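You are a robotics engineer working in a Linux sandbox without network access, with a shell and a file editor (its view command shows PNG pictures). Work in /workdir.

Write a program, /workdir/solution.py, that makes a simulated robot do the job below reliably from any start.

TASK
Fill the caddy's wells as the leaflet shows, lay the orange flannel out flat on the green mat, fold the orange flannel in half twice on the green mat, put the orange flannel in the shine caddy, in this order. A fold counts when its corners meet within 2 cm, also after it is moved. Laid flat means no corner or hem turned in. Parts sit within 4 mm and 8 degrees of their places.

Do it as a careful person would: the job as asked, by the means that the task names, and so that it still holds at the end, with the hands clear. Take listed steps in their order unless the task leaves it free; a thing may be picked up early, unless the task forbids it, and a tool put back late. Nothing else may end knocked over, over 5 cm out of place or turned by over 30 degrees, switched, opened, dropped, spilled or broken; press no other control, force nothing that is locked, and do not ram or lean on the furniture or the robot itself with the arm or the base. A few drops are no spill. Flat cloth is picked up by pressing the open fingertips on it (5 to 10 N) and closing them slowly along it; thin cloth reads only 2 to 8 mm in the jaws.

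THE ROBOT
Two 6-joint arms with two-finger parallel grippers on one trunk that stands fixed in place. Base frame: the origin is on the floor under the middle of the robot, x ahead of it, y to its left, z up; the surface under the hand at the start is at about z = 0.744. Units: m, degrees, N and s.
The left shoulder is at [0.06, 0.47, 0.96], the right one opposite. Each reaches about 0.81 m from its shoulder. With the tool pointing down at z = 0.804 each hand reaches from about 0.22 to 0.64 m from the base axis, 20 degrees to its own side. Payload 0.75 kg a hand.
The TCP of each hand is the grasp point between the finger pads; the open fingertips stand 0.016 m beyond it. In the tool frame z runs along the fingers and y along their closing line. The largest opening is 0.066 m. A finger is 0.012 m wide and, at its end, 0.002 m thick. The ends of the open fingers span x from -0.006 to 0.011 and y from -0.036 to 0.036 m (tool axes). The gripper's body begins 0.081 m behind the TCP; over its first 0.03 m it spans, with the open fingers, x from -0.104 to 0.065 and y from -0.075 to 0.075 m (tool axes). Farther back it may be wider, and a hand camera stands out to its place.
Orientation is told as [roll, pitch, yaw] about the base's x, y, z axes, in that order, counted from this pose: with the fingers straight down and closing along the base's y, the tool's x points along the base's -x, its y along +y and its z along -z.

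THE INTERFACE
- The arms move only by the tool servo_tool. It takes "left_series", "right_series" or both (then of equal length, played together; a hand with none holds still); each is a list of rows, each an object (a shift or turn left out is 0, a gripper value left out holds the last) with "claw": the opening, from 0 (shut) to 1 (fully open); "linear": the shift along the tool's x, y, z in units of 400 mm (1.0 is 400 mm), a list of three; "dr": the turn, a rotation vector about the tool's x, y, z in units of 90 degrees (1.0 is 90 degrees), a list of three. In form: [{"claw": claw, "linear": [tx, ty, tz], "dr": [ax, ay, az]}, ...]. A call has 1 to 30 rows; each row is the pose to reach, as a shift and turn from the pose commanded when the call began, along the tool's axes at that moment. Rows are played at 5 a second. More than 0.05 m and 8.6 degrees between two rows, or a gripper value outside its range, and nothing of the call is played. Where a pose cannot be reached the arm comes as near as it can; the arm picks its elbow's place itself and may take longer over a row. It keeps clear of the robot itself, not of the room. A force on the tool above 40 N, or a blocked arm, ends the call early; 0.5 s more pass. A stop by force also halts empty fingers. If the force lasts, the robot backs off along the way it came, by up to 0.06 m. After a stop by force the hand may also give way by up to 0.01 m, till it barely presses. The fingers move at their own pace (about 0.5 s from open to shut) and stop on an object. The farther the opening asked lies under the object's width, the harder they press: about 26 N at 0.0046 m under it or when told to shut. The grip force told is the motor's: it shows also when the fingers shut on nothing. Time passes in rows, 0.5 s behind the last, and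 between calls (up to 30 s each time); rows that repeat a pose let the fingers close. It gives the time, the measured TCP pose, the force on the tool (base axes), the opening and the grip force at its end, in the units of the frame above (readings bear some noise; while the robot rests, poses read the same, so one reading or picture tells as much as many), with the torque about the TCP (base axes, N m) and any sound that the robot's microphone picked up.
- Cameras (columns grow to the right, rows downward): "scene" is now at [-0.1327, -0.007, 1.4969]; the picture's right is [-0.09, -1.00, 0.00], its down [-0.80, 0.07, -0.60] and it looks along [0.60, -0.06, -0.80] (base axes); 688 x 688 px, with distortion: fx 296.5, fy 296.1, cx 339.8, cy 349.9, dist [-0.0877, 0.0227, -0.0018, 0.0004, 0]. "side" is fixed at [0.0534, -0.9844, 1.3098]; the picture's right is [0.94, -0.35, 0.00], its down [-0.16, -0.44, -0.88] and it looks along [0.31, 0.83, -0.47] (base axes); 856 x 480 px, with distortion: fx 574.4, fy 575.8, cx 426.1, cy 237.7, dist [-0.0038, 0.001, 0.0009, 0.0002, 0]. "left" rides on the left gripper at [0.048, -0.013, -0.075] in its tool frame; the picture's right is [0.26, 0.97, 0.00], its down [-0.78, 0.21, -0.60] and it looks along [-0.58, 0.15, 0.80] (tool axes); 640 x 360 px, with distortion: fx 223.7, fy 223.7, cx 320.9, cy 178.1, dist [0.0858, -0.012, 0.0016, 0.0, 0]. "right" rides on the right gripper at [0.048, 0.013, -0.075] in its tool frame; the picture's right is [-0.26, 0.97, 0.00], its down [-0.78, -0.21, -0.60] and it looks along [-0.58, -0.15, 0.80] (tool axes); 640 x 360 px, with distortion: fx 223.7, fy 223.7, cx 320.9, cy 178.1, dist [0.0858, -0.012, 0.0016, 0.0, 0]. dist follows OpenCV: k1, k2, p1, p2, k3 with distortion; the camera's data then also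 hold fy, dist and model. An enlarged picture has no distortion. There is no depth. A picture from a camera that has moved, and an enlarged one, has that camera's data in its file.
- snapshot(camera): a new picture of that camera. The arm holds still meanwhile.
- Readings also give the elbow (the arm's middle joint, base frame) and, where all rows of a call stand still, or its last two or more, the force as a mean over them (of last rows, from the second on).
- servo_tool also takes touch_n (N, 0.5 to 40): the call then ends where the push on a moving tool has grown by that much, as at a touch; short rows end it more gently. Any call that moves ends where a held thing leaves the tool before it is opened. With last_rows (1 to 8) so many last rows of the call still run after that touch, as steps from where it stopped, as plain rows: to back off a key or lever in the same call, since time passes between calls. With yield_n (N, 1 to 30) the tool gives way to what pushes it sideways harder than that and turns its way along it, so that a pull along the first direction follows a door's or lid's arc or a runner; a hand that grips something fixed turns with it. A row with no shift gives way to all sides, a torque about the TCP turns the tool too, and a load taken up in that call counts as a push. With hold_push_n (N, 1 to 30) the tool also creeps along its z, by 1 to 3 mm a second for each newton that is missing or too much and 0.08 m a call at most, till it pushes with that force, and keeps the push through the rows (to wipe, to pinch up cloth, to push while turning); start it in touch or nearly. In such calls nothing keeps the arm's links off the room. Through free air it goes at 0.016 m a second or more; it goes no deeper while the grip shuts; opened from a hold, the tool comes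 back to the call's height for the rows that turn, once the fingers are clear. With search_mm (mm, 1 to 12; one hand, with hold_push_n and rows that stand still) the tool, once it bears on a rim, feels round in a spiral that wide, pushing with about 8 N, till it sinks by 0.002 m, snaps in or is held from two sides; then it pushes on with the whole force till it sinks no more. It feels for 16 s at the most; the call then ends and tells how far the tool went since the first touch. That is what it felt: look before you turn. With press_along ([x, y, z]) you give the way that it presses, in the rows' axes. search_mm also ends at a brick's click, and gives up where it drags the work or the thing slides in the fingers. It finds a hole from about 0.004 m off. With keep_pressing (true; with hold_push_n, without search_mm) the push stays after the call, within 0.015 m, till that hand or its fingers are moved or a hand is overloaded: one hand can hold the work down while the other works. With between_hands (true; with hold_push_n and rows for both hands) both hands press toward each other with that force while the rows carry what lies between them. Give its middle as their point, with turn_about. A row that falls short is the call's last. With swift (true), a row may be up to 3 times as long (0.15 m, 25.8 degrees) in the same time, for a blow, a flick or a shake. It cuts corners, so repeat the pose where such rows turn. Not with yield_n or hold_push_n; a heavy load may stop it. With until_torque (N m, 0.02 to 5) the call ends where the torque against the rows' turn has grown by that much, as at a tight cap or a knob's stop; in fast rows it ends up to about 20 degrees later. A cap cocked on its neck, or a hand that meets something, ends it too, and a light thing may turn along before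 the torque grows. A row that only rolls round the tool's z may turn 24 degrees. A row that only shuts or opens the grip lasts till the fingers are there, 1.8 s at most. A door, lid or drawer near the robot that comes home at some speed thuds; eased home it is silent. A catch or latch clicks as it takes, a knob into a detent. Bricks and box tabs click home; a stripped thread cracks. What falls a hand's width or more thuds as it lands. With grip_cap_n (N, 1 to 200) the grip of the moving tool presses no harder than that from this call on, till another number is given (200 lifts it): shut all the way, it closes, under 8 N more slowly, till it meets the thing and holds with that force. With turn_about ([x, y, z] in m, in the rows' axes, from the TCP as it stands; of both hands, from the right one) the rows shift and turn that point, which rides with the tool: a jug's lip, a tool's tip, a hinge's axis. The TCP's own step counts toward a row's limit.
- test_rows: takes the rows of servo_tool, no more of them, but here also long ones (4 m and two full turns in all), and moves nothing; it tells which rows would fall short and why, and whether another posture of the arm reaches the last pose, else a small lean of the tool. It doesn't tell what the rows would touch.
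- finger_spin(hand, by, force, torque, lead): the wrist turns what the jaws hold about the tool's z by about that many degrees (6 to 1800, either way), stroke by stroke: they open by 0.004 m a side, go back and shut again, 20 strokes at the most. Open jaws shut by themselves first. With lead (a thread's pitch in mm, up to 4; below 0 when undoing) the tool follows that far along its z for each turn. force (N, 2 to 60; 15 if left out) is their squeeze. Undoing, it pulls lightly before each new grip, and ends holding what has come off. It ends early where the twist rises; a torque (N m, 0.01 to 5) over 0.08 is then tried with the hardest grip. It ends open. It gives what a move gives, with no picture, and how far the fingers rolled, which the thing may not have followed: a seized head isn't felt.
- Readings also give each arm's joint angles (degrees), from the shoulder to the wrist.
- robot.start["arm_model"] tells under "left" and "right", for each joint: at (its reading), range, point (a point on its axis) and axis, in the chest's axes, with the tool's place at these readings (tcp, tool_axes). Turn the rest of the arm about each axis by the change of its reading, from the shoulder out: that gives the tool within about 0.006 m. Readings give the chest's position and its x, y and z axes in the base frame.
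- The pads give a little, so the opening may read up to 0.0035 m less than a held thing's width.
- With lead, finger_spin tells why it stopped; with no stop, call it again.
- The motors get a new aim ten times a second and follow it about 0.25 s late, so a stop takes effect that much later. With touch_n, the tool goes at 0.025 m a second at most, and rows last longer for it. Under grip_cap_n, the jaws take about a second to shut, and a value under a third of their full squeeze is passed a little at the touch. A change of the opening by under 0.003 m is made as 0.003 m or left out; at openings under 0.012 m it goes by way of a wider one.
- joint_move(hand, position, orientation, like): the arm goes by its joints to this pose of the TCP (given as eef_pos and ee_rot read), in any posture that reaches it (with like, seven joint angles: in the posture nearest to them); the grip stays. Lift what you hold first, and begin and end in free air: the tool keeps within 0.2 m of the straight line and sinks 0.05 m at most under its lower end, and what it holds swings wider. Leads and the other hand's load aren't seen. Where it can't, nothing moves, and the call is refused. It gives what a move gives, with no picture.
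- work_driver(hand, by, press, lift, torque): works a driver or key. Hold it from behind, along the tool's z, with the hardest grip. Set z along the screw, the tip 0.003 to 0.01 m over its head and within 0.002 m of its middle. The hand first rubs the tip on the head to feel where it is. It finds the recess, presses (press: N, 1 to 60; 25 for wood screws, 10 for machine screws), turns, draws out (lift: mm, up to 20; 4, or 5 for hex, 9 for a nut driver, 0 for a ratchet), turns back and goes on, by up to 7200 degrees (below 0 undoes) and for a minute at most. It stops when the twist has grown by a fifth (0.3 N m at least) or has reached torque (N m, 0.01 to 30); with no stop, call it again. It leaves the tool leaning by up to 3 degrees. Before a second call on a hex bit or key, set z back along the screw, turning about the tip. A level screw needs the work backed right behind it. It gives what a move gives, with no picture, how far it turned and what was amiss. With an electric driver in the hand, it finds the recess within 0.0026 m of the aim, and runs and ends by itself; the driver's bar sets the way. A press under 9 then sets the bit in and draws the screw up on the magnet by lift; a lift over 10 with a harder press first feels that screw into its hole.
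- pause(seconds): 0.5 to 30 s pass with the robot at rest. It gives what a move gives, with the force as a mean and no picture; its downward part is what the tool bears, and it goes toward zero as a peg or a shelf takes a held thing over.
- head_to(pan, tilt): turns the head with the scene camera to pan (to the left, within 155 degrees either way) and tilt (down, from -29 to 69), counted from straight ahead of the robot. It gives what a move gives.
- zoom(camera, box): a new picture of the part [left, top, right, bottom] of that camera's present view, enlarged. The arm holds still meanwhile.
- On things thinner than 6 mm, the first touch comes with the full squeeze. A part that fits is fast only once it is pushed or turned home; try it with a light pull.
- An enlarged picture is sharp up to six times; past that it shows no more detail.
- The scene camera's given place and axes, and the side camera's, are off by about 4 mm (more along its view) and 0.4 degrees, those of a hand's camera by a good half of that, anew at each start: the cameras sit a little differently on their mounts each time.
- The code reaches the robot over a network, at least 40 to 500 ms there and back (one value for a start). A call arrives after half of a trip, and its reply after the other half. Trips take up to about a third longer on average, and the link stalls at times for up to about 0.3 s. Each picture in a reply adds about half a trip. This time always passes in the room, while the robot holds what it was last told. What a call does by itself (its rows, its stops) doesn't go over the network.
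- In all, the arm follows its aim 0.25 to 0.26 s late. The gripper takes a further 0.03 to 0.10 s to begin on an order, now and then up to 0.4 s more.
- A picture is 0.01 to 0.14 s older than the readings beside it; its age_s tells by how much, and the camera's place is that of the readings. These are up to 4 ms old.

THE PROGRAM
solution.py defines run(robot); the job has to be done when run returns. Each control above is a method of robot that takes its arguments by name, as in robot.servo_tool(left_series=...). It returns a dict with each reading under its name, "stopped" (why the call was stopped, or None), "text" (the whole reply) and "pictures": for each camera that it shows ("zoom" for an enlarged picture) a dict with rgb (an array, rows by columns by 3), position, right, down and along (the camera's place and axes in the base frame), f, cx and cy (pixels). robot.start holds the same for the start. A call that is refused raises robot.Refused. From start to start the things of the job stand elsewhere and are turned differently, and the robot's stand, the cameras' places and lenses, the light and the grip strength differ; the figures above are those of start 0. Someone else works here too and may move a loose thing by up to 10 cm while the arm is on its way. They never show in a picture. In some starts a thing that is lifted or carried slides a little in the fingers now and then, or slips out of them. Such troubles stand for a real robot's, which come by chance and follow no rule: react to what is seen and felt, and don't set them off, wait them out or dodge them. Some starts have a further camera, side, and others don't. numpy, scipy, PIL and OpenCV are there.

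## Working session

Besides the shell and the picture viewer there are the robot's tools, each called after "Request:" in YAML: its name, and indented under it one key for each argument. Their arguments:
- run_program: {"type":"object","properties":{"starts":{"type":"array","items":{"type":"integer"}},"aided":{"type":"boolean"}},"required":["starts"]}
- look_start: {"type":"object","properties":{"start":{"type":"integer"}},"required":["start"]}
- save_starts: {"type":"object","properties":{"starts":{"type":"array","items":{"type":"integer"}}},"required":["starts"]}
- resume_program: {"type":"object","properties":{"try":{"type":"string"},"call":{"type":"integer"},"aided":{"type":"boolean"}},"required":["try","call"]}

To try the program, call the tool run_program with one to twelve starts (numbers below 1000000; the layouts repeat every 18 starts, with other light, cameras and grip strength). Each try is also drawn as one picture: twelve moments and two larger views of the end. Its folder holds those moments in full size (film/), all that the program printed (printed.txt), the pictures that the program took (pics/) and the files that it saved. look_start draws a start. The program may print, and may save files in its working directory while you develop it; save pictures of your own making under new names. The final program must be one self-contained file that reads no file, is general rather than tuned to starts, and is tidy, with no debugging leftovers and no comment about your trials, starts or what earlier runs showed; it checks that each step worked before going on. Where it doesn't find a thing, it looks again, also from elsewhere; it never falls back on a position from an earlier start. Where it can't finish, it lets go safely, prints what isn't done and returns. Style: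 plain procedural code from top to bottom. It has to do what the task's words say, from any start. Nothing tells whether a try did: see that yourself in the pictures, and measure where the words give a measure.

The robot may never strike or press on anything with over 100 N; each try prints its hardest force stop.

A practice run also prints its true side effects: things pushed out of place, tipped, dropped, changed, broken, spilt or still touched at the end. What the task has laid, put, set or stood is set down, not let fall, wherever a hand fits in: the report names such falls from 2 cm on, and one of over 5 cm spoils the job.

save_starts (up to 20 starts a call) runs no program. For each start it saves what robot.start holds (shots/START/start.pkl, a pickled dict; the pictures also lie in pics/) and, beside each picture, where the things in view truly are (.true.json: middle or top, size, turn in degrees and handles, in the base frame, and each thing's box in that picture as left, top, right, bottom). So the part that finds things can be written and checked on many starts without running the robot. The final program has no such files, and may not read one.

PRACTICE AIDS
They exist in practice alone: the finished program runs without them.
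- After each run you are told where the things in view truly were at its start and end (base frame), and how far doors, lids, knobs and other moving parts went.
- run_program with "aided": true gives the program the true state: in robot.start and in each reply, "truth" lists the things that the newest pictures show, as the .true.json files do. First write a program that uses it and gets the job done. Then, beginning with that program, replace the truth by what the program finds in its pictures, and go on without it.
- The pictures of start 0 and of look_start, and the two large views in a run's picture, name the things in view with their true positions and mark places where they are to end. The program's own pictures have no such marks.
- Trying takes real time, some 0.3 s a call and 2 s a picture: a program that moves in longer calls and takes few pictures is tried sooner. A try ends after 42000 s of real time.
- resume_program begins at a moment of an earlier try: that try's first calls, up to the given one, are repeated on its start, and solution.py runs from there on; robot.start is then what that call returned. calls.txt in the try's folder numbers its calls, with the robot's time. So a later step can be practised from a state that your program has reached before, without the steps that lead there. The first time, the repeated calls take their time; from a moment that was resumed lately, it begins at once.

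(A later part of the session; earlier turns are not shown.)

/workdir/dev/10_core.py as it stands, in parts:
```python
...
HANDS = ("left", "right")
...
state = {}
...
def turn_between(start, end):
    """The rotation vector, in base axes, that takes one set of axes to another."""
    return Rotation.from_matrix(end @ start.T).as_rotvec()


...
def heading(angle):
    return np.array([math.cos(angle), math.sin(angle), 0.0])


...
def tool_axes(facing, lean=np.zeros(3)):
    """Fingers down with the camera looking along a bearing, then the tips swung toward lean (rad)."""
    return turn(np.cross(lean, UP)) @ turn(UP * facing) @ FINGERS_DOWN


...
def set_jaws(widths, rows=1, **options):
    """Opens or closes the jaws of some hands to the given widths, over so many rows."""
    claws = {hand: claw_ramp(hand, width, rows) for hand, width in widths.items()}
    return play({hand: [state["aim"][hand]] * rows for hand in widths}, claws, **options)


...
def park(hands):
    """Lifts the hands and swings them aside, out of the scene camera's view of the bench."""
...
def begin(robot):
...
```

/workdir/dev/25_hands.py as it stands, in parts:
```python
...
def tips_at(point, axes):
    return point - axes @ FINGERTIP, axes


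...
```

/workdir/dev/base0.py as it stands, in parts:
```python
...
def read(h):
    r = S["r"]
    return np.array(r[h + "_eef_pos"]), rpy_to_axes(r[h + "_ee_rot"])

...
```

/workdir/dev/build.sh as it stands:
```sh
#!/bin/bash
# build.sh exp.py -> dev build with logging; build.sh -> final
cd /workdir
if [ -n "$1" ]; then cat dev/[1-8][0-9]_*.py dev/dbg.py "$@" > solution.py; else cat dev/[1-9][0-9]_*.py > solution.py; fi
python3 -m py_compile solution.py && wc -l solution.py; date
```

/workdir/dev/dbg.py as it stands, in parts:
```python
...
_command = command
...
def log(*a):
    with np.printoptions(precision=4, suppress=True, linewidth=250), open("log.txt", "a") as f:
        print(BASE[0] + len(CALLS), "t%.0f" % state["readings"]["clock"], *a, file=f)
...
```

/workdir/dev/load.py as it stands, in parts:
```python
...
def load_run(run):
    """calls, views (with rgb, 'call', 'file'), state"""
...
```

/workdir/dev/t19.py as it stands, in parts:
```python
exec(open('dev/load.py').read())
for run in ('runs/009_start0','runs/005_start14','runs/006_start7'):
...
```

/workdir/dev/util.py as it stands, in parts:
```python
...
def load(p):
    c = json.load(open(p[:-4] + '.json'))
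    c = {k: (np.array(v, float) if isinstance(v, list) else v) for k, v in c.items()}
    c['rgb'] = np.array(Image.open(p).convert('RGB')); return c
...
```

View /workdir/pics/m.png

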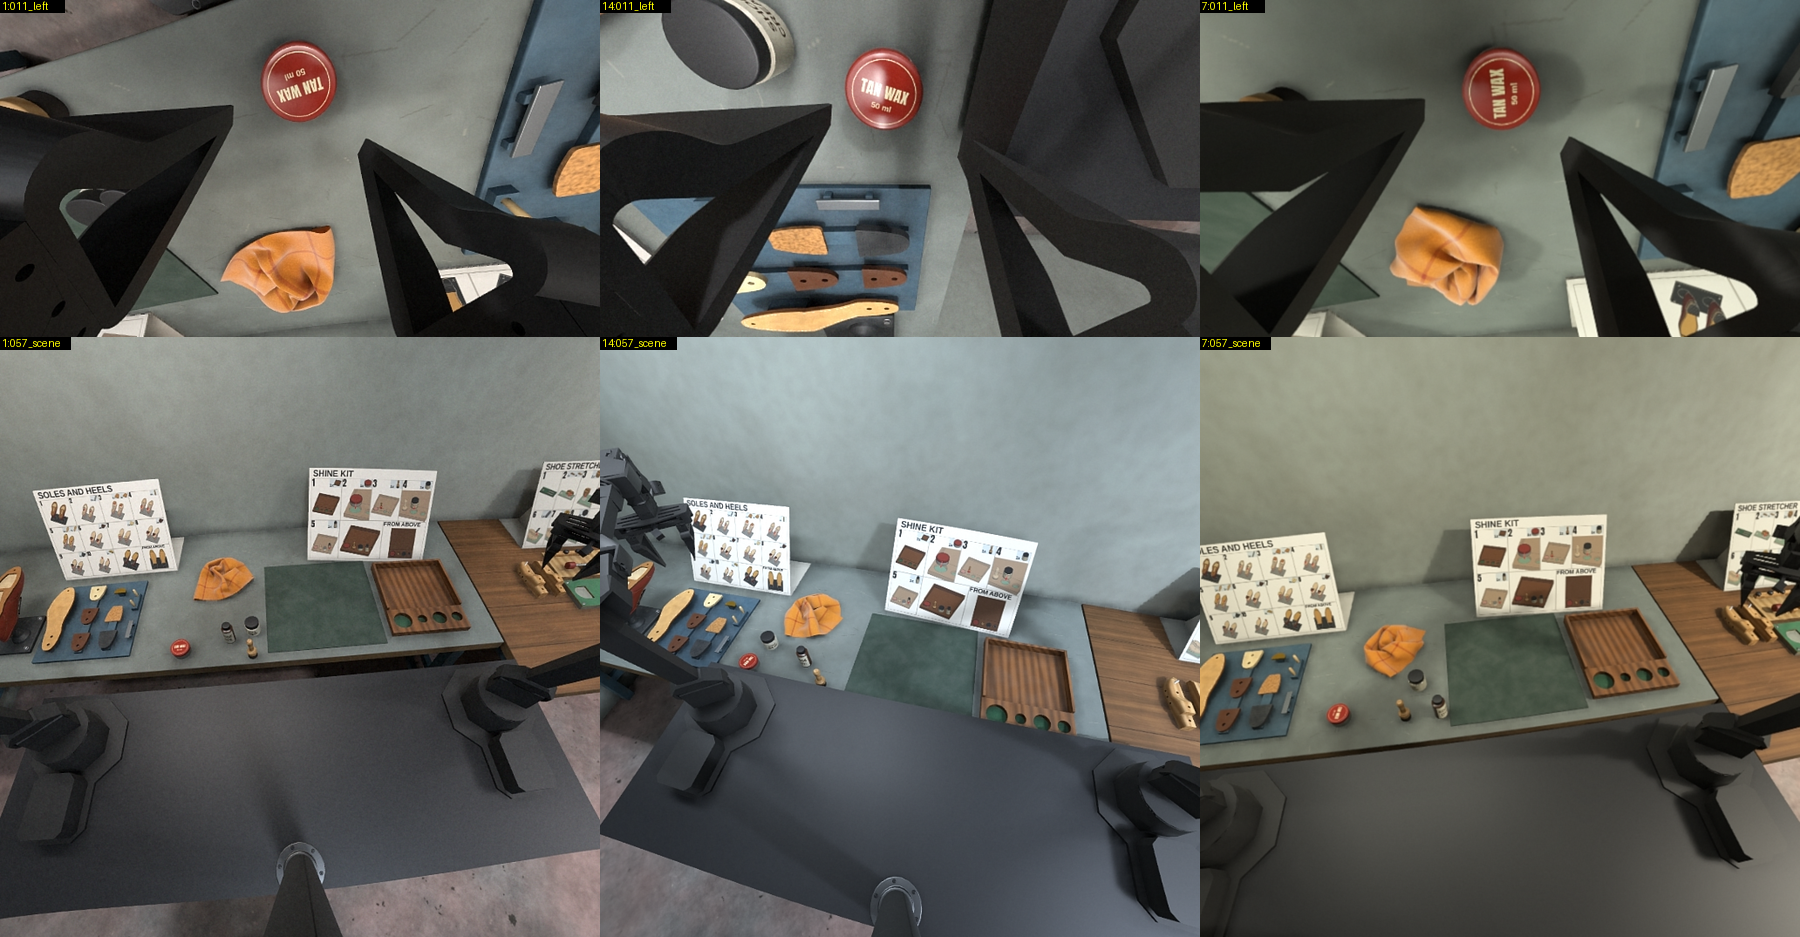

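```bash
cd /workdir && cat > dev/t21.py <<'EOF'
exec(open('dev/load.py').read())
calls,views,st=load_run('runs/024_start14'); state.update(st)
for k in (14,15,16,17):
    n,a,r=calls[k]; print(k,n,r['text'][:700].replace('\n',' | ')); print(r.get('left_ee_rot'),r.get('left_joint angles'))
EOF
python3 dev/t21.py | cut -c1-900 | head -12
```

```text
14 servo_tool clock: 16.4 | left_eef_pos: [0.2313, 0.5597, 0.8134] | left_ee_rot: [-0.7, -1.3, 74.6] | left_wrist_force: [0.9, 1.1, 4.1] | left_ft_torque: [-0.11, 0.05, -0.08] | left_grip_width: 0.066 | left_finger_force: 0.1 | left_joint angles: [-27.1, -6.5, 0.0, 153.5, -0.9, 31.6, 48.1] | left_elbow: [0.0821, 0.4811, 1.2649] | right_eef_pos: [0.2793, -0.6233, 1.0584] | right_ee_rot: [-0.1, 0.2, -34.6] | right_wrist_force: [4.6, -2.5, 1.9] | right_ft_torque: [-0.03, -0.09, -0.04] | right_grip_width: 0.066 | right_finger_force: 0.0 | right_joint angles: [-34.9, -17.2, 0.0, 108.3, -0.1, 89.1, -0.3] | right_elbow: [0.034, -0.4519, 1.264] | left joints allow a turn about the tool's z of: [140.0, -20.0] | chest position: [0.0001, -0.0002, 0.96
[-0.7, -1.3, 74.6] [-27.1, -6.5, 0.0, 153.5, -0.9, 31.6, 48.1]
15 servo_tool clock: 17.2 | left_eef_pos: [0.2313, 0.5593, 0.8137] | left_ee_rot: [-0.7, -1.3, 74.6] | left_wrist_force: [0.8, 1.4, 3.2] | left_ft_torque: [-0.07, 0.09, -0.01] | left_grip_width: 0.066 | left_finger_force: 0.0 | left_joint angles: [-27.1, -6.5, 0.0, 153.5, -0.9, 31.6, 48.1] | left_elbow: [0.0821, 0.4811, 1.2649] | left hand out of reach, approached as far as the arm can: row 1 (row 1: the arm would meet the robot's body; short by 0.008 m and 0.0 degrees) | right_eef_pos: [0.2791, -0.6232, 1.0586] | right_ee_rot: [-0.1, 0.2, -34.6] | right_wrist_force: [4.5, -1.2, 0.6] | right_ft_torque: [0.0, -0.08, -0.06] | right_grip_width: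 0.066 | right_finger_force: 0.0 | right_joint angles: [-34.9, -17.2, 0.0, 108.3, -0.1, 89.1, -0.
[-0.7, -1.3, 74.6] [-27.1, -6.5, 0.0, 153.5, -0.9, 31.6, 48.1]
16 servo_tool clock: 18.1 | left_eef_pos: [0.2312, 0.5593, 0.8136] | left_ee_rot: [-0.7, -1.3, 74.6] | left_wrist_force: [0.4, 1.6, 2.6] | left_ft_torque: [-0.07, 0.08, -0.03] | left_grip_width: 0.066 | left_finger_force: 0.0 | left_joint angles: [-27.1, -6.5, 0.0, 153.6, -0.9, 31.6, 48.1] | left_elbow: [0.0821, 0.4811, 1.2649] | left hand out of reach, approached as far as the arm can: row 1 (row 1: the arm would meet the robot's body; short by 0.004 m and 1.0 degrees) | right_eef_pos: [0.279, -0.6232, 1.0586] | right_ee_rot: [-0.1, 0.2, -34.6] | right_wrist_force: [4.2, -2.7, 1.3] | right_ft_torque: [-0.03, -0.07, -0.07] | right_grip_width: 0.066 | right_finger_force: 0.1 | right_joint angles: [-34.9, -17.2, 0.0, 108.3, -0.1, 89.1, -0
[-0.7, -1.3, 74.6] [-27.1, -6.5, 0.0, 153.6, -0.9, 31.6, 48.1]
17 servo_tool clock: 18.9 | left_eef_pos: [0.2311, 0.5592, 0.8135] | left_ee_rot: [-0.7, -1.3, 74.6] | left_wrist_force: [-0.2, 1.7, 2.9] | left_ft_torque: [-0.09, 0.09, -0.04] | left_grip_width: 0.066 | left_finger_force: 0.0 | left_joint angles: [-27.1, -6.5, 0.0, 153.6, -0.9, 31.6, 48.2] | left_elbow: [0.0821, 0.4811, 1.2649] | left hand out of reach, approached as far as the arm can: row 1 (row 1: the arm would meet the robot's body; short by 0.004 m and 0.0 degrees) | right_eef_pos: [0.279, -0.6232, 1.0586] | right_ee_rot: [-0.1, 0.2, -34.6] | right_wrist_force: [4.4, -2.6, 1.6] | right_ft_torque: [-0.05, -0.1, -0.04] | right_grip_width: 0.066 | right_finger_force: 0.1 | right_joint angles: [-34.9, -17.2, 0.0, 108.4, -0.1, 89.1, -0
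[-0.7, -1.3, 74.6] [-27.1, -6.5, 0.0, 153.6, -0.9, 31.6, 48.2]
```

```bash
cd /workdir && cat > dev/e18.py <<'EOF'
import re
def probe(hand, poses):
    origin, frame = state["aim"][hand]
    rows = [{"linear": (frame.T @ (p - origin) / 0.4).tolist(), "dr": (frame.T @ turn_between(frame, a) / (math.pi / 2)).tolist()} for p, a in poses]
    return _command("test_rows", left_series=rows)
@guarded
def run(robot):
    begin(robot); park(HANDS)
    first = True
    for w in (0.066, 0.03):
      set_jaws({"left": w})
      for y in (0.55, 0.3, 0.1):
        for pitch in (0, -20, 15) if w > .05 and y == .3 else (0,):
          for x in (0.215, 0.23, 0.245, 0.26):
            out = []
            for f in (-120, -90, -60, -30, 0, 45, 90):
                A = tool_axes(math.radians(f), math.radians(pitch) * heading(math.radians(f)))
                r = probe("left", [tips_at(np.array([.3, y, .95]), A), tips_at(np.array([x, y, .92]), A), tips_at(np.array([x, y, .75]), A)])
                if first: log(r); first = False
                m = re.findall(r"row (\d): ([^;]*); short by ([\d.]+)", r["text"])
                out.append(",".join("%s%s%d" % (a, "b" if "body" in b else "?", float(c) * 1000) for a, b, c in m) or "-")
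            log(w, y, pitch, x, out)
    log(r)
EOF
dev/build.sh dev/e18.py
```

```text
1713 solution.py
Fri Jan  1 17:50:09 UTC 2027
```

Request:
run_program:
  starts: [14]
  aided: true

```text
start 14: the program ran to its end; ended at 37 s after 229 calls; force stops 0; side effects: none; picture: runs/025_start14/film.png
truly, at the start (base frame, m): wax tin middle [0.238, 0.553, 0.753], turned 164.0 degrees; dauber middle [0.225, 0.315, 0.779], turned -136.0 degrees; cream jar middle [0.325, 0.525, 0.764], turned -42.0 degrees; edge dye bottle middle [0.285, 0.388, 0.777], turned -92.0 degrees; orange flannel middle [0.476, 0.44, 0.755], its own corners [[0.515, 0.427, 0.741], [0.477, 0.344, 0.741], [0.482, 0.336, 0.743], [0.403, 0.479, 0.742]], 37% lying open; green mat top [0.345, 0.065, 0.744], turned -90.0 degrees; caddy top [0.375, -0.26, 0.746], turned -90.0 degrees; shine caddy middle [0.335, -0.26, 0.756], turned -90.0 degrees; leaflet middle [0.627, -0.01, 0.873], turned -94.0 degrees; heel dowel middle [0.372, 0.675, 0.769], turned 0.0 degrees; heel dowel middle [0.417, 0.675, 0.769], turned 0.0 degrees; steel shank middle [0.28, 0.673, 0.76], turned 0.0 degrees; cork filler middle [0.347, 0.736, 0.76], turned 0.0 degrees
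truly, at the end (base frame, m): wax tin middle [0.238, 0.553, 0.753], turned 164.0 degrees; dauber middle [0.225, 0.315, 0.779], turned -136.0 degrees; cream jar middle [0.325, 0.525, 0.764], turned -42.0 degrees; edge dye bottle middle [0.285, 0.388, 0.777], turned -92.0 degrees; orange flannel middle [0.476, 0.44, 0.755], its own corners [[0.515, 0.427, 0.741], [0.477, 0.344, 0.741], [0.482, 0.336, 0.743], [0.403, 0.479, 0.742]], 37% lying open; green mat top [0.345, 0.065, 0.744], turned -90.0 degrees; caddy top [0.375, -0.26, 0.746], turned -90.0 degrees; steel shank middle [0.28, 0.673, 0.76], turned 0.0 degrees; heel dowel middle [0.372, 0.675, 0.769], turned 0.0 degrees; rubber top piece middle [0.244, 0.735, 0.762], turned 0.0 degrees; toe half middle [0.378, -0.698, 0.761], turned 0.0 degrees; heel dowel middle [0.417, 0.675, 0.769], turned 0.0 degrees; cork filler middle [0.347, 0.736, 0.76], turned 0.0 degrees; toe half middle [0.378, -0.782, 0.761], turned 0.0 degrees; toe plate middle [0.441, 0.735, 0.761], turned 0.0 degrees; dark heel lift middle [0.244, 0.823, 0.761], turned 0.0 degrees
```

```bash
cd /workdir && cut -c1-600 runs/025_start14/log.txt
```

```text
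4 t9 {'stopped': None, 'text': "left hand would fall short: row 3 (row 3: the arm would meet the robot's body; short by 0.074 m and 0.0 degrees; no clear posture reaches the last pose from here)", 'left hand would fall short': "row 3 (row 3: the arm would meet the robot's body; short by 0.074 m and 0.0 degrees; no clear posture reaches the last pose from here)", 'truth': [{'name': 'wax tin', 'centre': [0.238, 0.553, 0.753], 'size': [0.056, 0.056, 0.027], 'yaw': 164.0, 'tilt': 0, 'foot_top_z': [0.74, 0.767]}, {'name': 'dauber', 'centre': [0.225, 0.315, 0.779], 'size': [0.028, 0.028, 0.078], 'ya
4 t9 0.066 0.55 0 0.215 ['3b74', '3b89', '3b76', '3b73', '3b33', '3b66', '3b78']
4 t9 0.066 0.55 0 0.23 ['3b49', '3b49', '3b47', '-', '-', '3b34', '3b44']
4 t9 0.066 0.55 0 0.245 ['-', '-', '-', '-', '-', '-', '-']
4 t9 0.066 0.55 0 0.26 ['-', '-', '-', '-', '-', '-', '-']
4 t9 0.066 0.3 0 0.215 ['3b74', '3b81', '3b76', '3b44', '-', '3b65', '3b78']
4 t9 0.066 0.3 0 0.23 ['3b49', '3b44', '3b47', '-', '-', '3b31', '3b44']
4 t9 0.066 0.3 0 0.245 ['-', '-', '-', '-', '-', '-', '-']
4 t9 0.066 0.3 0 0.26 ['-', '-', '-', '-', '-', '-', '-']
4 t9 0.066 0.3 -20 0.215 ['3b81', '3b83', '3b69', '-', '-', '3b35', '3b81']
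4 t9 0.066 0.3 -20 0.23 ['3b64', '3b53', '3b20', '-', '-', '-', '3b54']
4 t9 0.066 0.3 -20 0.245 ['3b48', '3b9', '-', '-', '-', '-', '3b9']
4 t9 0.066 0.3 -20 0.26 ['3b17', '-', '-', '-', '-', '-', '-']
4 t9 0.066 0.3 15 0.215 ['3b72', '3b83', '3b79', '3b62', '3b33', '3b73', '3b79']
4 t9 0.066 0.3 15 0.23 ['3b34', '3b49', '3b57', '3b39', '3b17', '3b52', '3b49']
4 t9 0.066 0.3 15 0.245 ['-', '-', '3b36', '3b14', '3b17', '3b33', '3b4']
4 t9 0.066 0.3 15 0.26 ['-', '-', '-', '-', '3b8', '-', '-']
4 t9 0.066 0.1 0 0.215 ['3b74', '3b81', '3b76', '3b46', '-', '3b63', '3b76']
4 t9 0.066 0.1 0 0.23 ['3b49', '3b44', '3b47', '3b17', '-', '3b32', '3b46']
4 t9 0.066 0.1 0 0.245 ['-', '-', '-', '-', '-', '-', '-']
4 t9 0.066 0.1 0 0.26 ['-', '-', '-', '-', '-', '-', '-']
5 t27 0.03 0.55 0 0.215 ['3b49', '3b68', '3b65', '3b44', '3b33', '3b38', '3b60']
5 t27 0.03 0.55 0 0.23 ['3b28', '3b49', '3b45', '-', '-', '-', '3b34']
5 t27 0.03 0.55 0 0.245 ['-', '-', '-', '-', '-', '-', '-']
5 t27 0.03 0.55 0 0.26 ['-', '-', '-', '-', '-', '-', '-']
5 t27 0.03 0.3 0 0.215 ['3b49', '3b36', '3b45', '3b26', '-', '3b35', '3b37']
5 t27 0.03 0.3 0 0.23 ['-', '-', '-', '-', '-', '-', '-']
5 t27 0.03 0.3 0 0.245 ['-', '-', '-', '-', '-', '-', '-']
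5 t27 0.03 0.3 0 0.26 ['-', '-', '-', '-', '-', '-', '-']
5 t27 0.03 0.1 0 0.215 ['3b49', '3b36', '3b45', '3b28', '-', '3b38', '3b39']
5 t27 0.03 0.1 0 0.23 ['-', '-', '-', '-', '-', '-', '-']
5 t27 0.03 0.1 0 0.245 ['-', '-', '-', '-', '-', '-', '-']
5 t27 0.03 0.1 0 0.26 ['-', '-', '-', '-', '-', '-', '-']
5 t27 {'stopped': None, 'text': 'every row is in reach', 'every row is in reach': '', 'truth': [{'name': 'wax tin', 'centre': [0.238, 0.553, 0.753], 'size': [0.056, 0.056, 0.027], 'yaw': 164.0, 'tilt': 0, 'foot_top_z': [0.74, 0.767]}, {'name': 'dauber', 'centre': [0.225, 0.315, 0.779], 'size': [0.028, 0.028, 0.078], 'yaw': -136.0, 'tilt': 0, 'foot_top_z': [0.74, 0.818]}, {'name': 'cream jar', 'centre': [0.325, 0.525, 0.764], 'size': [0.044, 0.044, 0.048], 'yaw': -42.0, 'tilt': 0, 'foot_top_z': [0.74, 0.788]}, {'name': 'edge dye bottle', 'centre': [0.285, 0.388, 0.777], 'size': [0.033, 0.033, 0
```

```bash
cd /workdir && ls && ls dev && cat dev/10_core.py
```

```text
__pycache__
dev
pics
runs
shots
solution.py
start0
10_core.py
20_survey.py
25_hands.py
30_parts.py
35_flannel.py
40_cloth.py
50_flatten.py
60_fold.py
_cache.py
_state.py
_v.py
base0.py
both.sh
build.sh
cache.py
corners.py
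dbg.py
e1.py
e10.py
e11.py
e12.py
e13.py
e14.py
e15.py
e16.py
e17.py
e18.py
e2.py
e3.py
e4.py
e5.py
e6.py
e7.py
e8.py
e9.py
ex.py
load.py
mont.py
obs1.pkl
old_cloth.py
peeks.py
resume.py
seq.py
sim.py
t1.py
t10.py
t11.py
t12.py
t13.py
t14.py
t15.py
t16.py
t17.py
t18.py
t19.py
t2.py
t20.py
t21.py
t3.py
t4.py
t5.py
t6.py
t7.py
t8.py
t9.py
tips.py
util.py
"""Fills the shine caddy, lays the flannel flat, folds it twice and puts it in the caddy."""
import math

import cv2
import numpy as np
from scipy.ndimage import gaussian_filter1d, maximum_filter1d
from scipy.optimize import least_squares
from scipy.spatial.transform import Rotation

# ---------------------------------------------------------------- the robot

HANDS = ("left", "right")
SIDE = {"left": 1.0, "right": -1.0}
SHOULDER = {hand: np.array([0.06, 0.47 * SIDE[hand], 0.96]) for hand in HANDS}
UPPER_ARM, FOREARM, WRIST_TO_TCP = 0.3058, 0.300, 0.1997
TIP = 0.016  # the fingertips beyond the TCP
FULL_OPENING = 0.066
JOINT_LOW = np.radians([-170, -85, 14, -150, 12, -165])
JOINT_HIGH = np.radians([170, 79.5, 160, 150, 120, 165])
JOINT_FRICTION = np.array([0.0031, 0.0139, 0.0120, 0.0032, 0.0041, 0.0071])  # rad of command lost to friction
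JOINT_SOFTNESS = np.array([0.0, 0.029, 0.030, 0.045, 0.045, 0.056])  # rad of sag per unit of gravity load
PLATFORM_X, PLATFORM_Z = 0.18, 0.83  # front edge and top of the robot's stand
UP = np.array([0.0, 0.0, 1.0])
FINGERS_DOWN = np.diag([-1.0, 1.0, -1.0])

# What the program knows: the robot, its last readings, its calibration and the places of things.
state = {}


class Trouble(Exception):
    """A step could not be done."""


# ---------------------------------------------------------------- geometry

def unit(v):
    return v / max(np.linalg.norm(v), 1e-12)


def turn(vector):
    return Rotation.from_rotvec(vector).as_matrix()


def turn_between(start, end):
    """The rotation vector, in base axes, that takes one set of axes to another."""
    return Rotation.from_matrix(end @ start.T).as_rotvec()


def at_height(point, z):
    return np.array([point[0], point[1], z])


def heading(angle):
    return np.array([math.cos(angle), math.sin(angle), 0.0])


def bearing(vector):
    return math.atan2(vector[1], vector[0])


def wrapped(angle, period=2 * math.pi):
    return (angle + period / 2) % period - period / 2


def from_frame(frame, points):
    """Base coordinates of points given in a level frame (x, y, yaw)."""
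    return np.asarray(points, float) @ turn(UP * frame[2]).T + [frame[0], frame[1], 0.0]


def to_frame(frame, points):
    return (np.asarray(points, float) - [frame[0], frame[1], 0.0]) @ turn(UP * frame[2])


# ---------------------------------------------------------------- kinematics

def joints_of(hand, position, axes):
    """The six joint angles that give a TCP pose, with the elbow up."""
    reach = position - WRIST_TO_TCP * axes[:, 2] - SHOULDER[hand]
    out, length = unit(at_height(reach, 0.0)), np.linalg.norm(reach)
    across = np.array([-out[1], out[0], 0.0])
    cosine = (UPPER_ARM ** 2 + length ** 2 - FOREARM ** 2) / (2 * UPPER_ARM * length)
    rise = math.atan2(reach[2], reach @ out) + math.acos(min(cosine, 1.0))
    forearm = unit(reach - UPPER_ARM * (math.cos(rise) * out + math.sin(rise) * UP))
    hinge = unit(np.cross(forearm, axes[:, 2]))
    return np.array([
        bearing(out), math.pi / 2 - rise, rise - math.atan2(forearm[2], forearm @ out),
        math.atan2(np.cross(across, hinge) @ forearm, across @ hinge),
        math.acos(np.clip(forearm @ axes[:, 2], -1, 1)),
        math.atan2(np.cross(hinge, axes[:, 1]) @ axes[:, 2], hinge @ axes[:, 1])])


def arm_shape(hand, q):
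    """Elbow, wrist, wrist hinge axis and tool axes for six joint angles."""
    out = heading(q[0])
    across = np.array([-out[1], out[0], 0.0])
    elbow = SHOULDER[hand] + UPPER_ARM * (math.sin(q[1]) * out + math.cos(q[1]) * UP)
    forearm = math.sin(q[1] + q[2]) * out + math.cos(q[1] + q[2]) * UP
    hinge = math.cos(q[3]) * across + math.sin(q[3]) * np.cross(forearm, across)
    z = math.cos(q[4]) * forearm + math.sin(q[4]) * np.cross(hinge, forearm)
    y = math.cos(q[5]) * hinge + math.sin(q[5]) * np.cross(z, hinge)
    return elbow, elbow + FOREARM * forearm, hinge, np.array([np.cross(y, z), y, z]).T


def pose_of(hand, q):
    _, wrist, _, axes = arm_shape(hand, q)
    return wrist + WRIST_TO_TCP * axes[:, 2], axes


def gravity_load(hand, q):
    """The pull of the arm's weight on each joint, as a lever length."""
    elbow, wrist, hinge, axes = arm_shape(hand, q)
    tcp = wrist + WRIST_TO_TCP * axes[:, 2]
    out, shoulder = heading(q[0]), SHOULDER[hand]
    hand_moment = np.cross(tcp - wrist - 0.04 * axes[:, 0], -UP)
    return np.array([0.0, (elbow + tcp - 2 * shoulder) @ out, (0.7 * wrist + 0.3 * tcp - elbow) @ out,
                     hand_moment @ unit(wrist - elbow), hand_moment @ hinge, hand_moment @ axes[:, 2]])


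def joint_error(hand, q, errors):
    """How far the joints truly stand beyond their readings."""
    load = gravity_load(hand, q)
    return errors[:6] + errors[6:12] * load + errors[12:18] * np.tanh(load / 0.01)


def true_pose(hand, q, errors):
    position, axes = pose_of(hand, q + joint_error(hand, q, errors))
    return position + errors[18:21] + axes @ errors[21:24], axes


def readings_for(hand, position, axes):
    """The joint readings at which the tool truly has this pose."""
    errors = state["errors"][hand]
    q = joints_of(hand, position - errors[18:21] - axes @ errors[21:24], axes)
    return q - joint_error(hand, q - errors[:6], errors)


def within_reach(hand, position, axes):
    q = readings_for(hand, position, axes)
    return bool(np.all(q > JOINT_LOW) and np.all(q < JOINT_HIGH))


def tool_axes(facing, lean=np.zeros(3)):
    """Fingers down with the camera looking along a bearing, then the tips swung toward lean (rad)."""
    return turn(np.cross(lean, UP)) @ turn(UP * facing) @ FINGERS_DOWN


def outward(hand, position):
    return unit(at_height(position - SHOULDER[hand], 0.0))


# ---------------------------------------------------------------- moving

def command(name, **arguments):
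    reply = getattr(state["robot"], name)(**arguments)
    if "left_eef_pos" in reply:
        state["readings"] = reply
    return reply


def read_pose(hand):
    readings = state["readings"]
    axes = Rotation.from_euler("xyz", readings[hand + "_ee_rot"], degrees=True).as_matrix() @ FINGERS_DOWN
    return np.array(readings[hand + "_eef_pos"]), axes


def read_joints(hand):
    return joints_of(hand, *read_pose(hand))


def hand_pose(hand):
    """Where the tool truly is."""
    return true_pose(hand, read_joints(hand), state["errors"][hand])


def opening(hand):
    return state["readings"][hand + "_grip_width"]


def motor_aim(hand, q, going):
    """The pose to command so that the soft joints, going this way, come to rest at readings q."""
    return pose_of(hand, q - JOINT_SOFTNESS * gravity_load(hand, q) + JOINT_FRICTION * going + state["trim"][hand])


def play(aims, claws=None, **options):
    """Plays lists of commanded poses, for one hand or both, in one call."""
    series = {}
    for hand, poses in aims.items():
        origin, frame = state["aim"][hand]
        rows = [{"linear": (frame.T @ (position - origin) / 0.4).tolist(),
                 "dr": (frame.T @ turn_between(frame, axes) / (math.pi / 2)).tolist()} for position, axes in poses]
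        for row, claw in zip(rows, (claws or {}).get(hand, [])):
            row["claw"] = float(np.clip(claw, 0.0, 1.0))
        series[hand + "_series"] = rows
    reply = command("servo_tool", **series, **options)
    for hand, poses in aims.items():
        state["aim"][hand] = poses[-1]
        if reply["stopped"]:
            take_stock(hand)
    return reply


def take_stock(hand):
    """Takes the pose that the readings tell as the goal, after a call that ended at a place of its own."""
    state["goal"][hand] = hand_pose(hand)
    state["going"][hand] = np.zeros(6)
    state["aim"][hand] = motor_aim(hand, read_joints(hand), 0.0)


def blend(hand, start, end, share, swing):
    """A pose between two others: on the straight line, or swinging round the shoulder."""
    position = start[0] + share * (end[0] - start[0])
    angle = 0.0
    if swing:
        first, last = start[0] - SHOULDER[hand], end[0] - SHOULDER[hand]
        angle = wrapped(bearing(last) - bearing(first))
        position = SHOULDER[hand] + turn(UP * angle * share) @ (first + share * (turn(-UP * angle) @ last - first))
    between = turn_between(start[1], turn(-UP * angle) @ end[1])
    return position, turn(UP * angle * share) @ turn(between * share) @ start[1]


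def follow(paths, step=0.03, swing=False, jaws=None, **options):
    """Takes the hands together through lists of true poses, at most step metres a row.

    With jaws, their opening changes evenly to that width on the way."""
    aims = {hand: [] for hand in paths}
    for leg in range(len(next(iter(paths.values())))):
        ends = {hand: (state["goal"][hand], path[leg]) for hand, path in paths.items()}
        count = 1
        for hand, (start, end) in ends.items():
            middle = blend(hand, start, end, 0.5, swing)
            for a, b in ((start, middle), (middle, end)):
                count = max(count, math.ceil(2 * np.linalg.norm(b[0] - a[0]) / step - 1e-6),
                            math.ceil(2 * np.linalg.norm(turn_between(a[1], b[1])) / 0.11))
        for hand, (start, end) in ends.items():
            last = readings_for(hand, *start)
            for row in range(1, count + 1):
                q = readings_for(hand, *blend(hand, start, end, row / count, swing))
                state["going"][hand] = np.clip(state["going"][hand] + (q - last) / 0.002, -1, 1)
                aims[hand].append(motor_aim(hand, q, state["going"][hand]))
                last = q
            state["goal"][hand] = end
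    aims = short_rows(aims)
    rows = len(next(iter(aims.values())))
    claws = {} if jaws is None else {hand: claw_ramp(hand, jaws, rows) for hand in aims}
    for first in range(0, rows, 30):
        reply = play({hand: poses[first:first + 30] for hand, poses in aims.items()},
                     {hand: ramp[first:first + 30] for hand, ramp in claws.items()}, **options)
        if reply["stopped"]:
            break
    return reply


def claw_ramp(hand, width, rows):
    return np.linspace(opening(hand), width, rows + 1)[1:] / FULL_OPENING


def short_rows(aims):
    """Splits the rows that would be too long to be played."""
    split = {hand: [] for hand in aims}
    for row in range(len(next(iter(aims.values())))):
        ends = {hand: (poses[row - 1] if row else state["aim"][hand], poses[row]) for hand, poses in aims.items()}
        count = math.ceil(max(max(np.linalg.norm(b[0] - a[0]) / 0.049, np.linalg.norm(turn_between(a[1], b[1])) / 0.147,
                                  1.0) for a, b in ends.values()))
        for hand, (start, end) in ends.items():
            split[hand] += [blend(hand, start, end, (k + 1) / count, False) for k in range(count)]
    return split


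def move(hand, position, axes=None, **options):
    return follow({hand: [(position, state["goal"][hand][1] if axes is None else axes)]}, **options)


def settle(hands, tolerance=0.001, tries=4):
    """Nudges the joints until the hands rest at their goals."""
    for _ in range(tries):
        aims = {}
        for hand in hands:
            if np.linalg.norm(hand_pose(hand)[0] - state["goal"][hand][0]) > tolerance:
                wanted = readings_for(hand, *state["goal"][hand])
                miss = wanted - read_joints(hand)
                miss[np.abs(miss) < 0.0006] = 0.0
                reverse = miss * state["going"][hand] < 0
                state["trim"][hand] = np.clip(state["trim"][hand] + np.where(reverse, 0.5, 1.0) * miss, -0.04, 0.04)
                state["going"][hand] = np.where(miss != 0, np.sign(miss) * np.where(reverse, 0.7, 1.0),
                                                state["going"][hand])
                aims[hand] = [motor_aim(hand, wanted, state["going"][hand])]
        if not aims:
            break
        play(short_rows(aims))


def set_jaws(widths, rows=1, **options):
    """Opens or closes the jaws of some hands to the given widths, over so many rows."""
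    claws = {hand: claw_ramp(hand, width, rows) for hand, width in widths.items()}
    return play({hand: [state["aim"][hand]] * rows for hand in widths}, claws, **options)


def reset_aim(hand):
    """Commands the present goal outright, so that the commanded pose is known again. Only in free air."""
    state["trim"][hand] = np.zeros(6)
    position, axes = motor_aim(hand, readings_for(hand, *state["goal"][hand]), state["going"][hand])
    angles = Rotation.from_matrix(axes @ FINGERS_DOWN).as_euler("xyz", degrees=True)
    try:
        command("joint_move", hand=hand, position=position.tolist(), orientation=angles.tolist(),
                like=state["readings"][hand + "_joint angles"])
        state["aim"][hand] = (position, axes)
    except state["robot"].Refused:
        take_stock(hand)


def park(hands):
    """Lifts the hands and swings them aside, out of the scene camera's view of the bench."""
    paths = {}
    for hand in hands:
        position, axes = state["goal"][hand]
        out = outward(hand, position)
        span = min((position - SHOULDER[hand]) @ out, 0.4)
        facing = math.radians(35) * SIDE[hand]
        rest = at_height(SHOULDER[hand] + 0.27 * heading(facing), 1.06)
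        if np.linalg.norm(position - rest) > 0.08:
            paths[hand] = [(at_height(SHOULDER[hand] + span * out, 1.0), tool_axes(bearing(out))),
                           (rest, tool_axes(facing))]
    if paths:
        follow(paths, step=0.04, swing=True)


# ---------------------------------------------------------------- cameras

def camera_axes(view):
    return np.array([view["right"], view["down"], view["along"]]).T


def placed(view, position, axes):
    return dict(view, position=position, right=axes[:, 0], down=axes[:, 1], along=axes[:, 2])


def project(view, points):
    local = (np.asarray(points, float) - view["position"]) @ camera_axes(view)
    depth = np.maximum(local[..., 2], 1e-3)
    x, y = np.clip(local[..., 0] / depth, -2, 2), np.clip(local[..., 1] / depth, -2, 2)
    k1, k2, p1, p2, k3 = view.get("dist", np.zeros(5))
    r2 = x * x + y * y
    scale = 1 + r2 * (k1 + r2 * (k2 + r2 * k3))
    u = x * scale + 2 * p1 * x * y + p2 * (r2 + 2 * x * x)
    v = y * scale + p1 * (r2 + 2 * y * y) + 2 * p2 * x * y
    return np.stack([view["f"] * u + view["cx"], view.get("fy", view["f"]) * v + view["cy"]], -1)


def sight_lines(view, pixels):
    matrix = np.array([[view["f"], 0, view["cx"]], [0, view.get("fy", view["f"]), view["cy"]], [0, 0, 1]])
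    flat = cv2.undistortPoints(np.array(pixels, float).reshape(-1, 1, 2), matrix,
                               np.array(view.get("dist", np.zeros(5)), float))[:, 0]
    return np.c_[flat, np.ones(len(flat))] @ camera_axes(view).T


def on_level(view, pixels, z):
    """Where the lines of sight through pixels meet a level plane."""
    lines = sight_lines(view, pixels)
    return view["position"] + lines * ((z - view["position"][2]) / lines[:, 2])[:, None]


def sample(image, pixels):
    """Values of a picture at pixels; zero outside it."""
    shape = pixels.shape[:-1]
    flat = pixels.reshape(-1, 2).astype(np.float32)
    grid = np.resize(flat, (-(-max(len(flat), 1) // 1024), 1024, 2))
    values = cv2.remap(image, grid, None, cv2.INTER_LINEAR)
    return values.reshape((-1,) + image.shape[2:])[:len(flat)].reshape(shape + image.shape[2:])


def level_grid(low, high, cell, z):
    xs, ys = np.meshgrid(np.arange(low[0], high[0], cell), np.arange(low[1], high[1], cell), indexing="ij")
    return np.stack([xs, ys, np.full_like(xs, z)], -1)


def corrected_scene(view, errors):
    return placed(view, view["position"] + errors[:3], turn(errors[3:6]) @ camera_axes(view))


def scene_view():
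    view = command("snapshot", camera="scene")["pictures"]["scene"]
    state["lens"] = view
    return corrected_scene(view, state["scene errors"])


def scene_zoom(points):
    """An enlarged picture from the scene camera that holds these points."""
    pixels = project(corrected_scene(state["lens"], state["scene errors"]), points)
    size = np.array(state["lens"]["rgb"].shape[1::-1], float)
    half = min(max(np.ptp(pixels, axis=0).max() / 2, size[0] / 12), size.min() / 2)
    middle = np.clip((pixels.min(0) + pixels.max(0)) / 2, half, size - half)
    view = command("zoom", camera="scene", box=np.r_[middle - half, middle + half].tolist())["pictures"]["zoom"]
    return corrected_scene(view, state["scene errors"])


def corrected_hand(view, errors):
    position, axes = true_pose(view["hand"], view["joints"], errors)
    mount, mount_axes = state["mount"][view["hand"]]
    mount, mount_axes = mount + errors[24:27], turn(errors[27:30]) @ mount_axes
    return dict(placed(view, position + axes @ mount, axes @ mount_axes), mount=(mount, mount_axes),
                tool=(position, axes))


def in_tool_frame(view):
    return placed(view, *view["mount"])


def hand_view(hand, box=None):
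    """A picture from a hand's camera, or an enlarged part of it."""
    if box is None:
        view = command("snapshot", camera=hand)["pictures"][hand]
    else:
        view = command("zoom", camera=hand, box=[float(v) for v in box])["pictures"]["zoom"]
    mount, mount_axes = state["mount"][hand]
    axes = Rotation.from_matrix(camera_axes(view) @ mount_axes.T).as_matrix()
    view = dict(view, hand=hand, opening=opening(hand), joints=joints_of(hand, view["position"] - axes @ mount, axes))
    return corrected_hand(view, state["errors"][hand])


def begin(robot):
    state.update(robot=robot, readings=robot.start, lens=robot.start["pictures"]["scene"], goal={}, going={}, aim={},
                 mount={}, errors={hand: np.zeros(30) for hand in HANDS}, trim={hand: np.zeros(6) for hand in HANDS})
    state["scene errors"] = np.zeros(6)
    for hand in HANDS:
        view, (position, axes) = robot.start["pictures"][hand], read_pose(hand)
        state["mount"][hand] = (axes.T @ (view["position"] - position),
                                Rotation.from_matrix(axes.T @ camera_axes(view)).as_matrix())
        take_stock(hand)
        reset_aim(hand)
```

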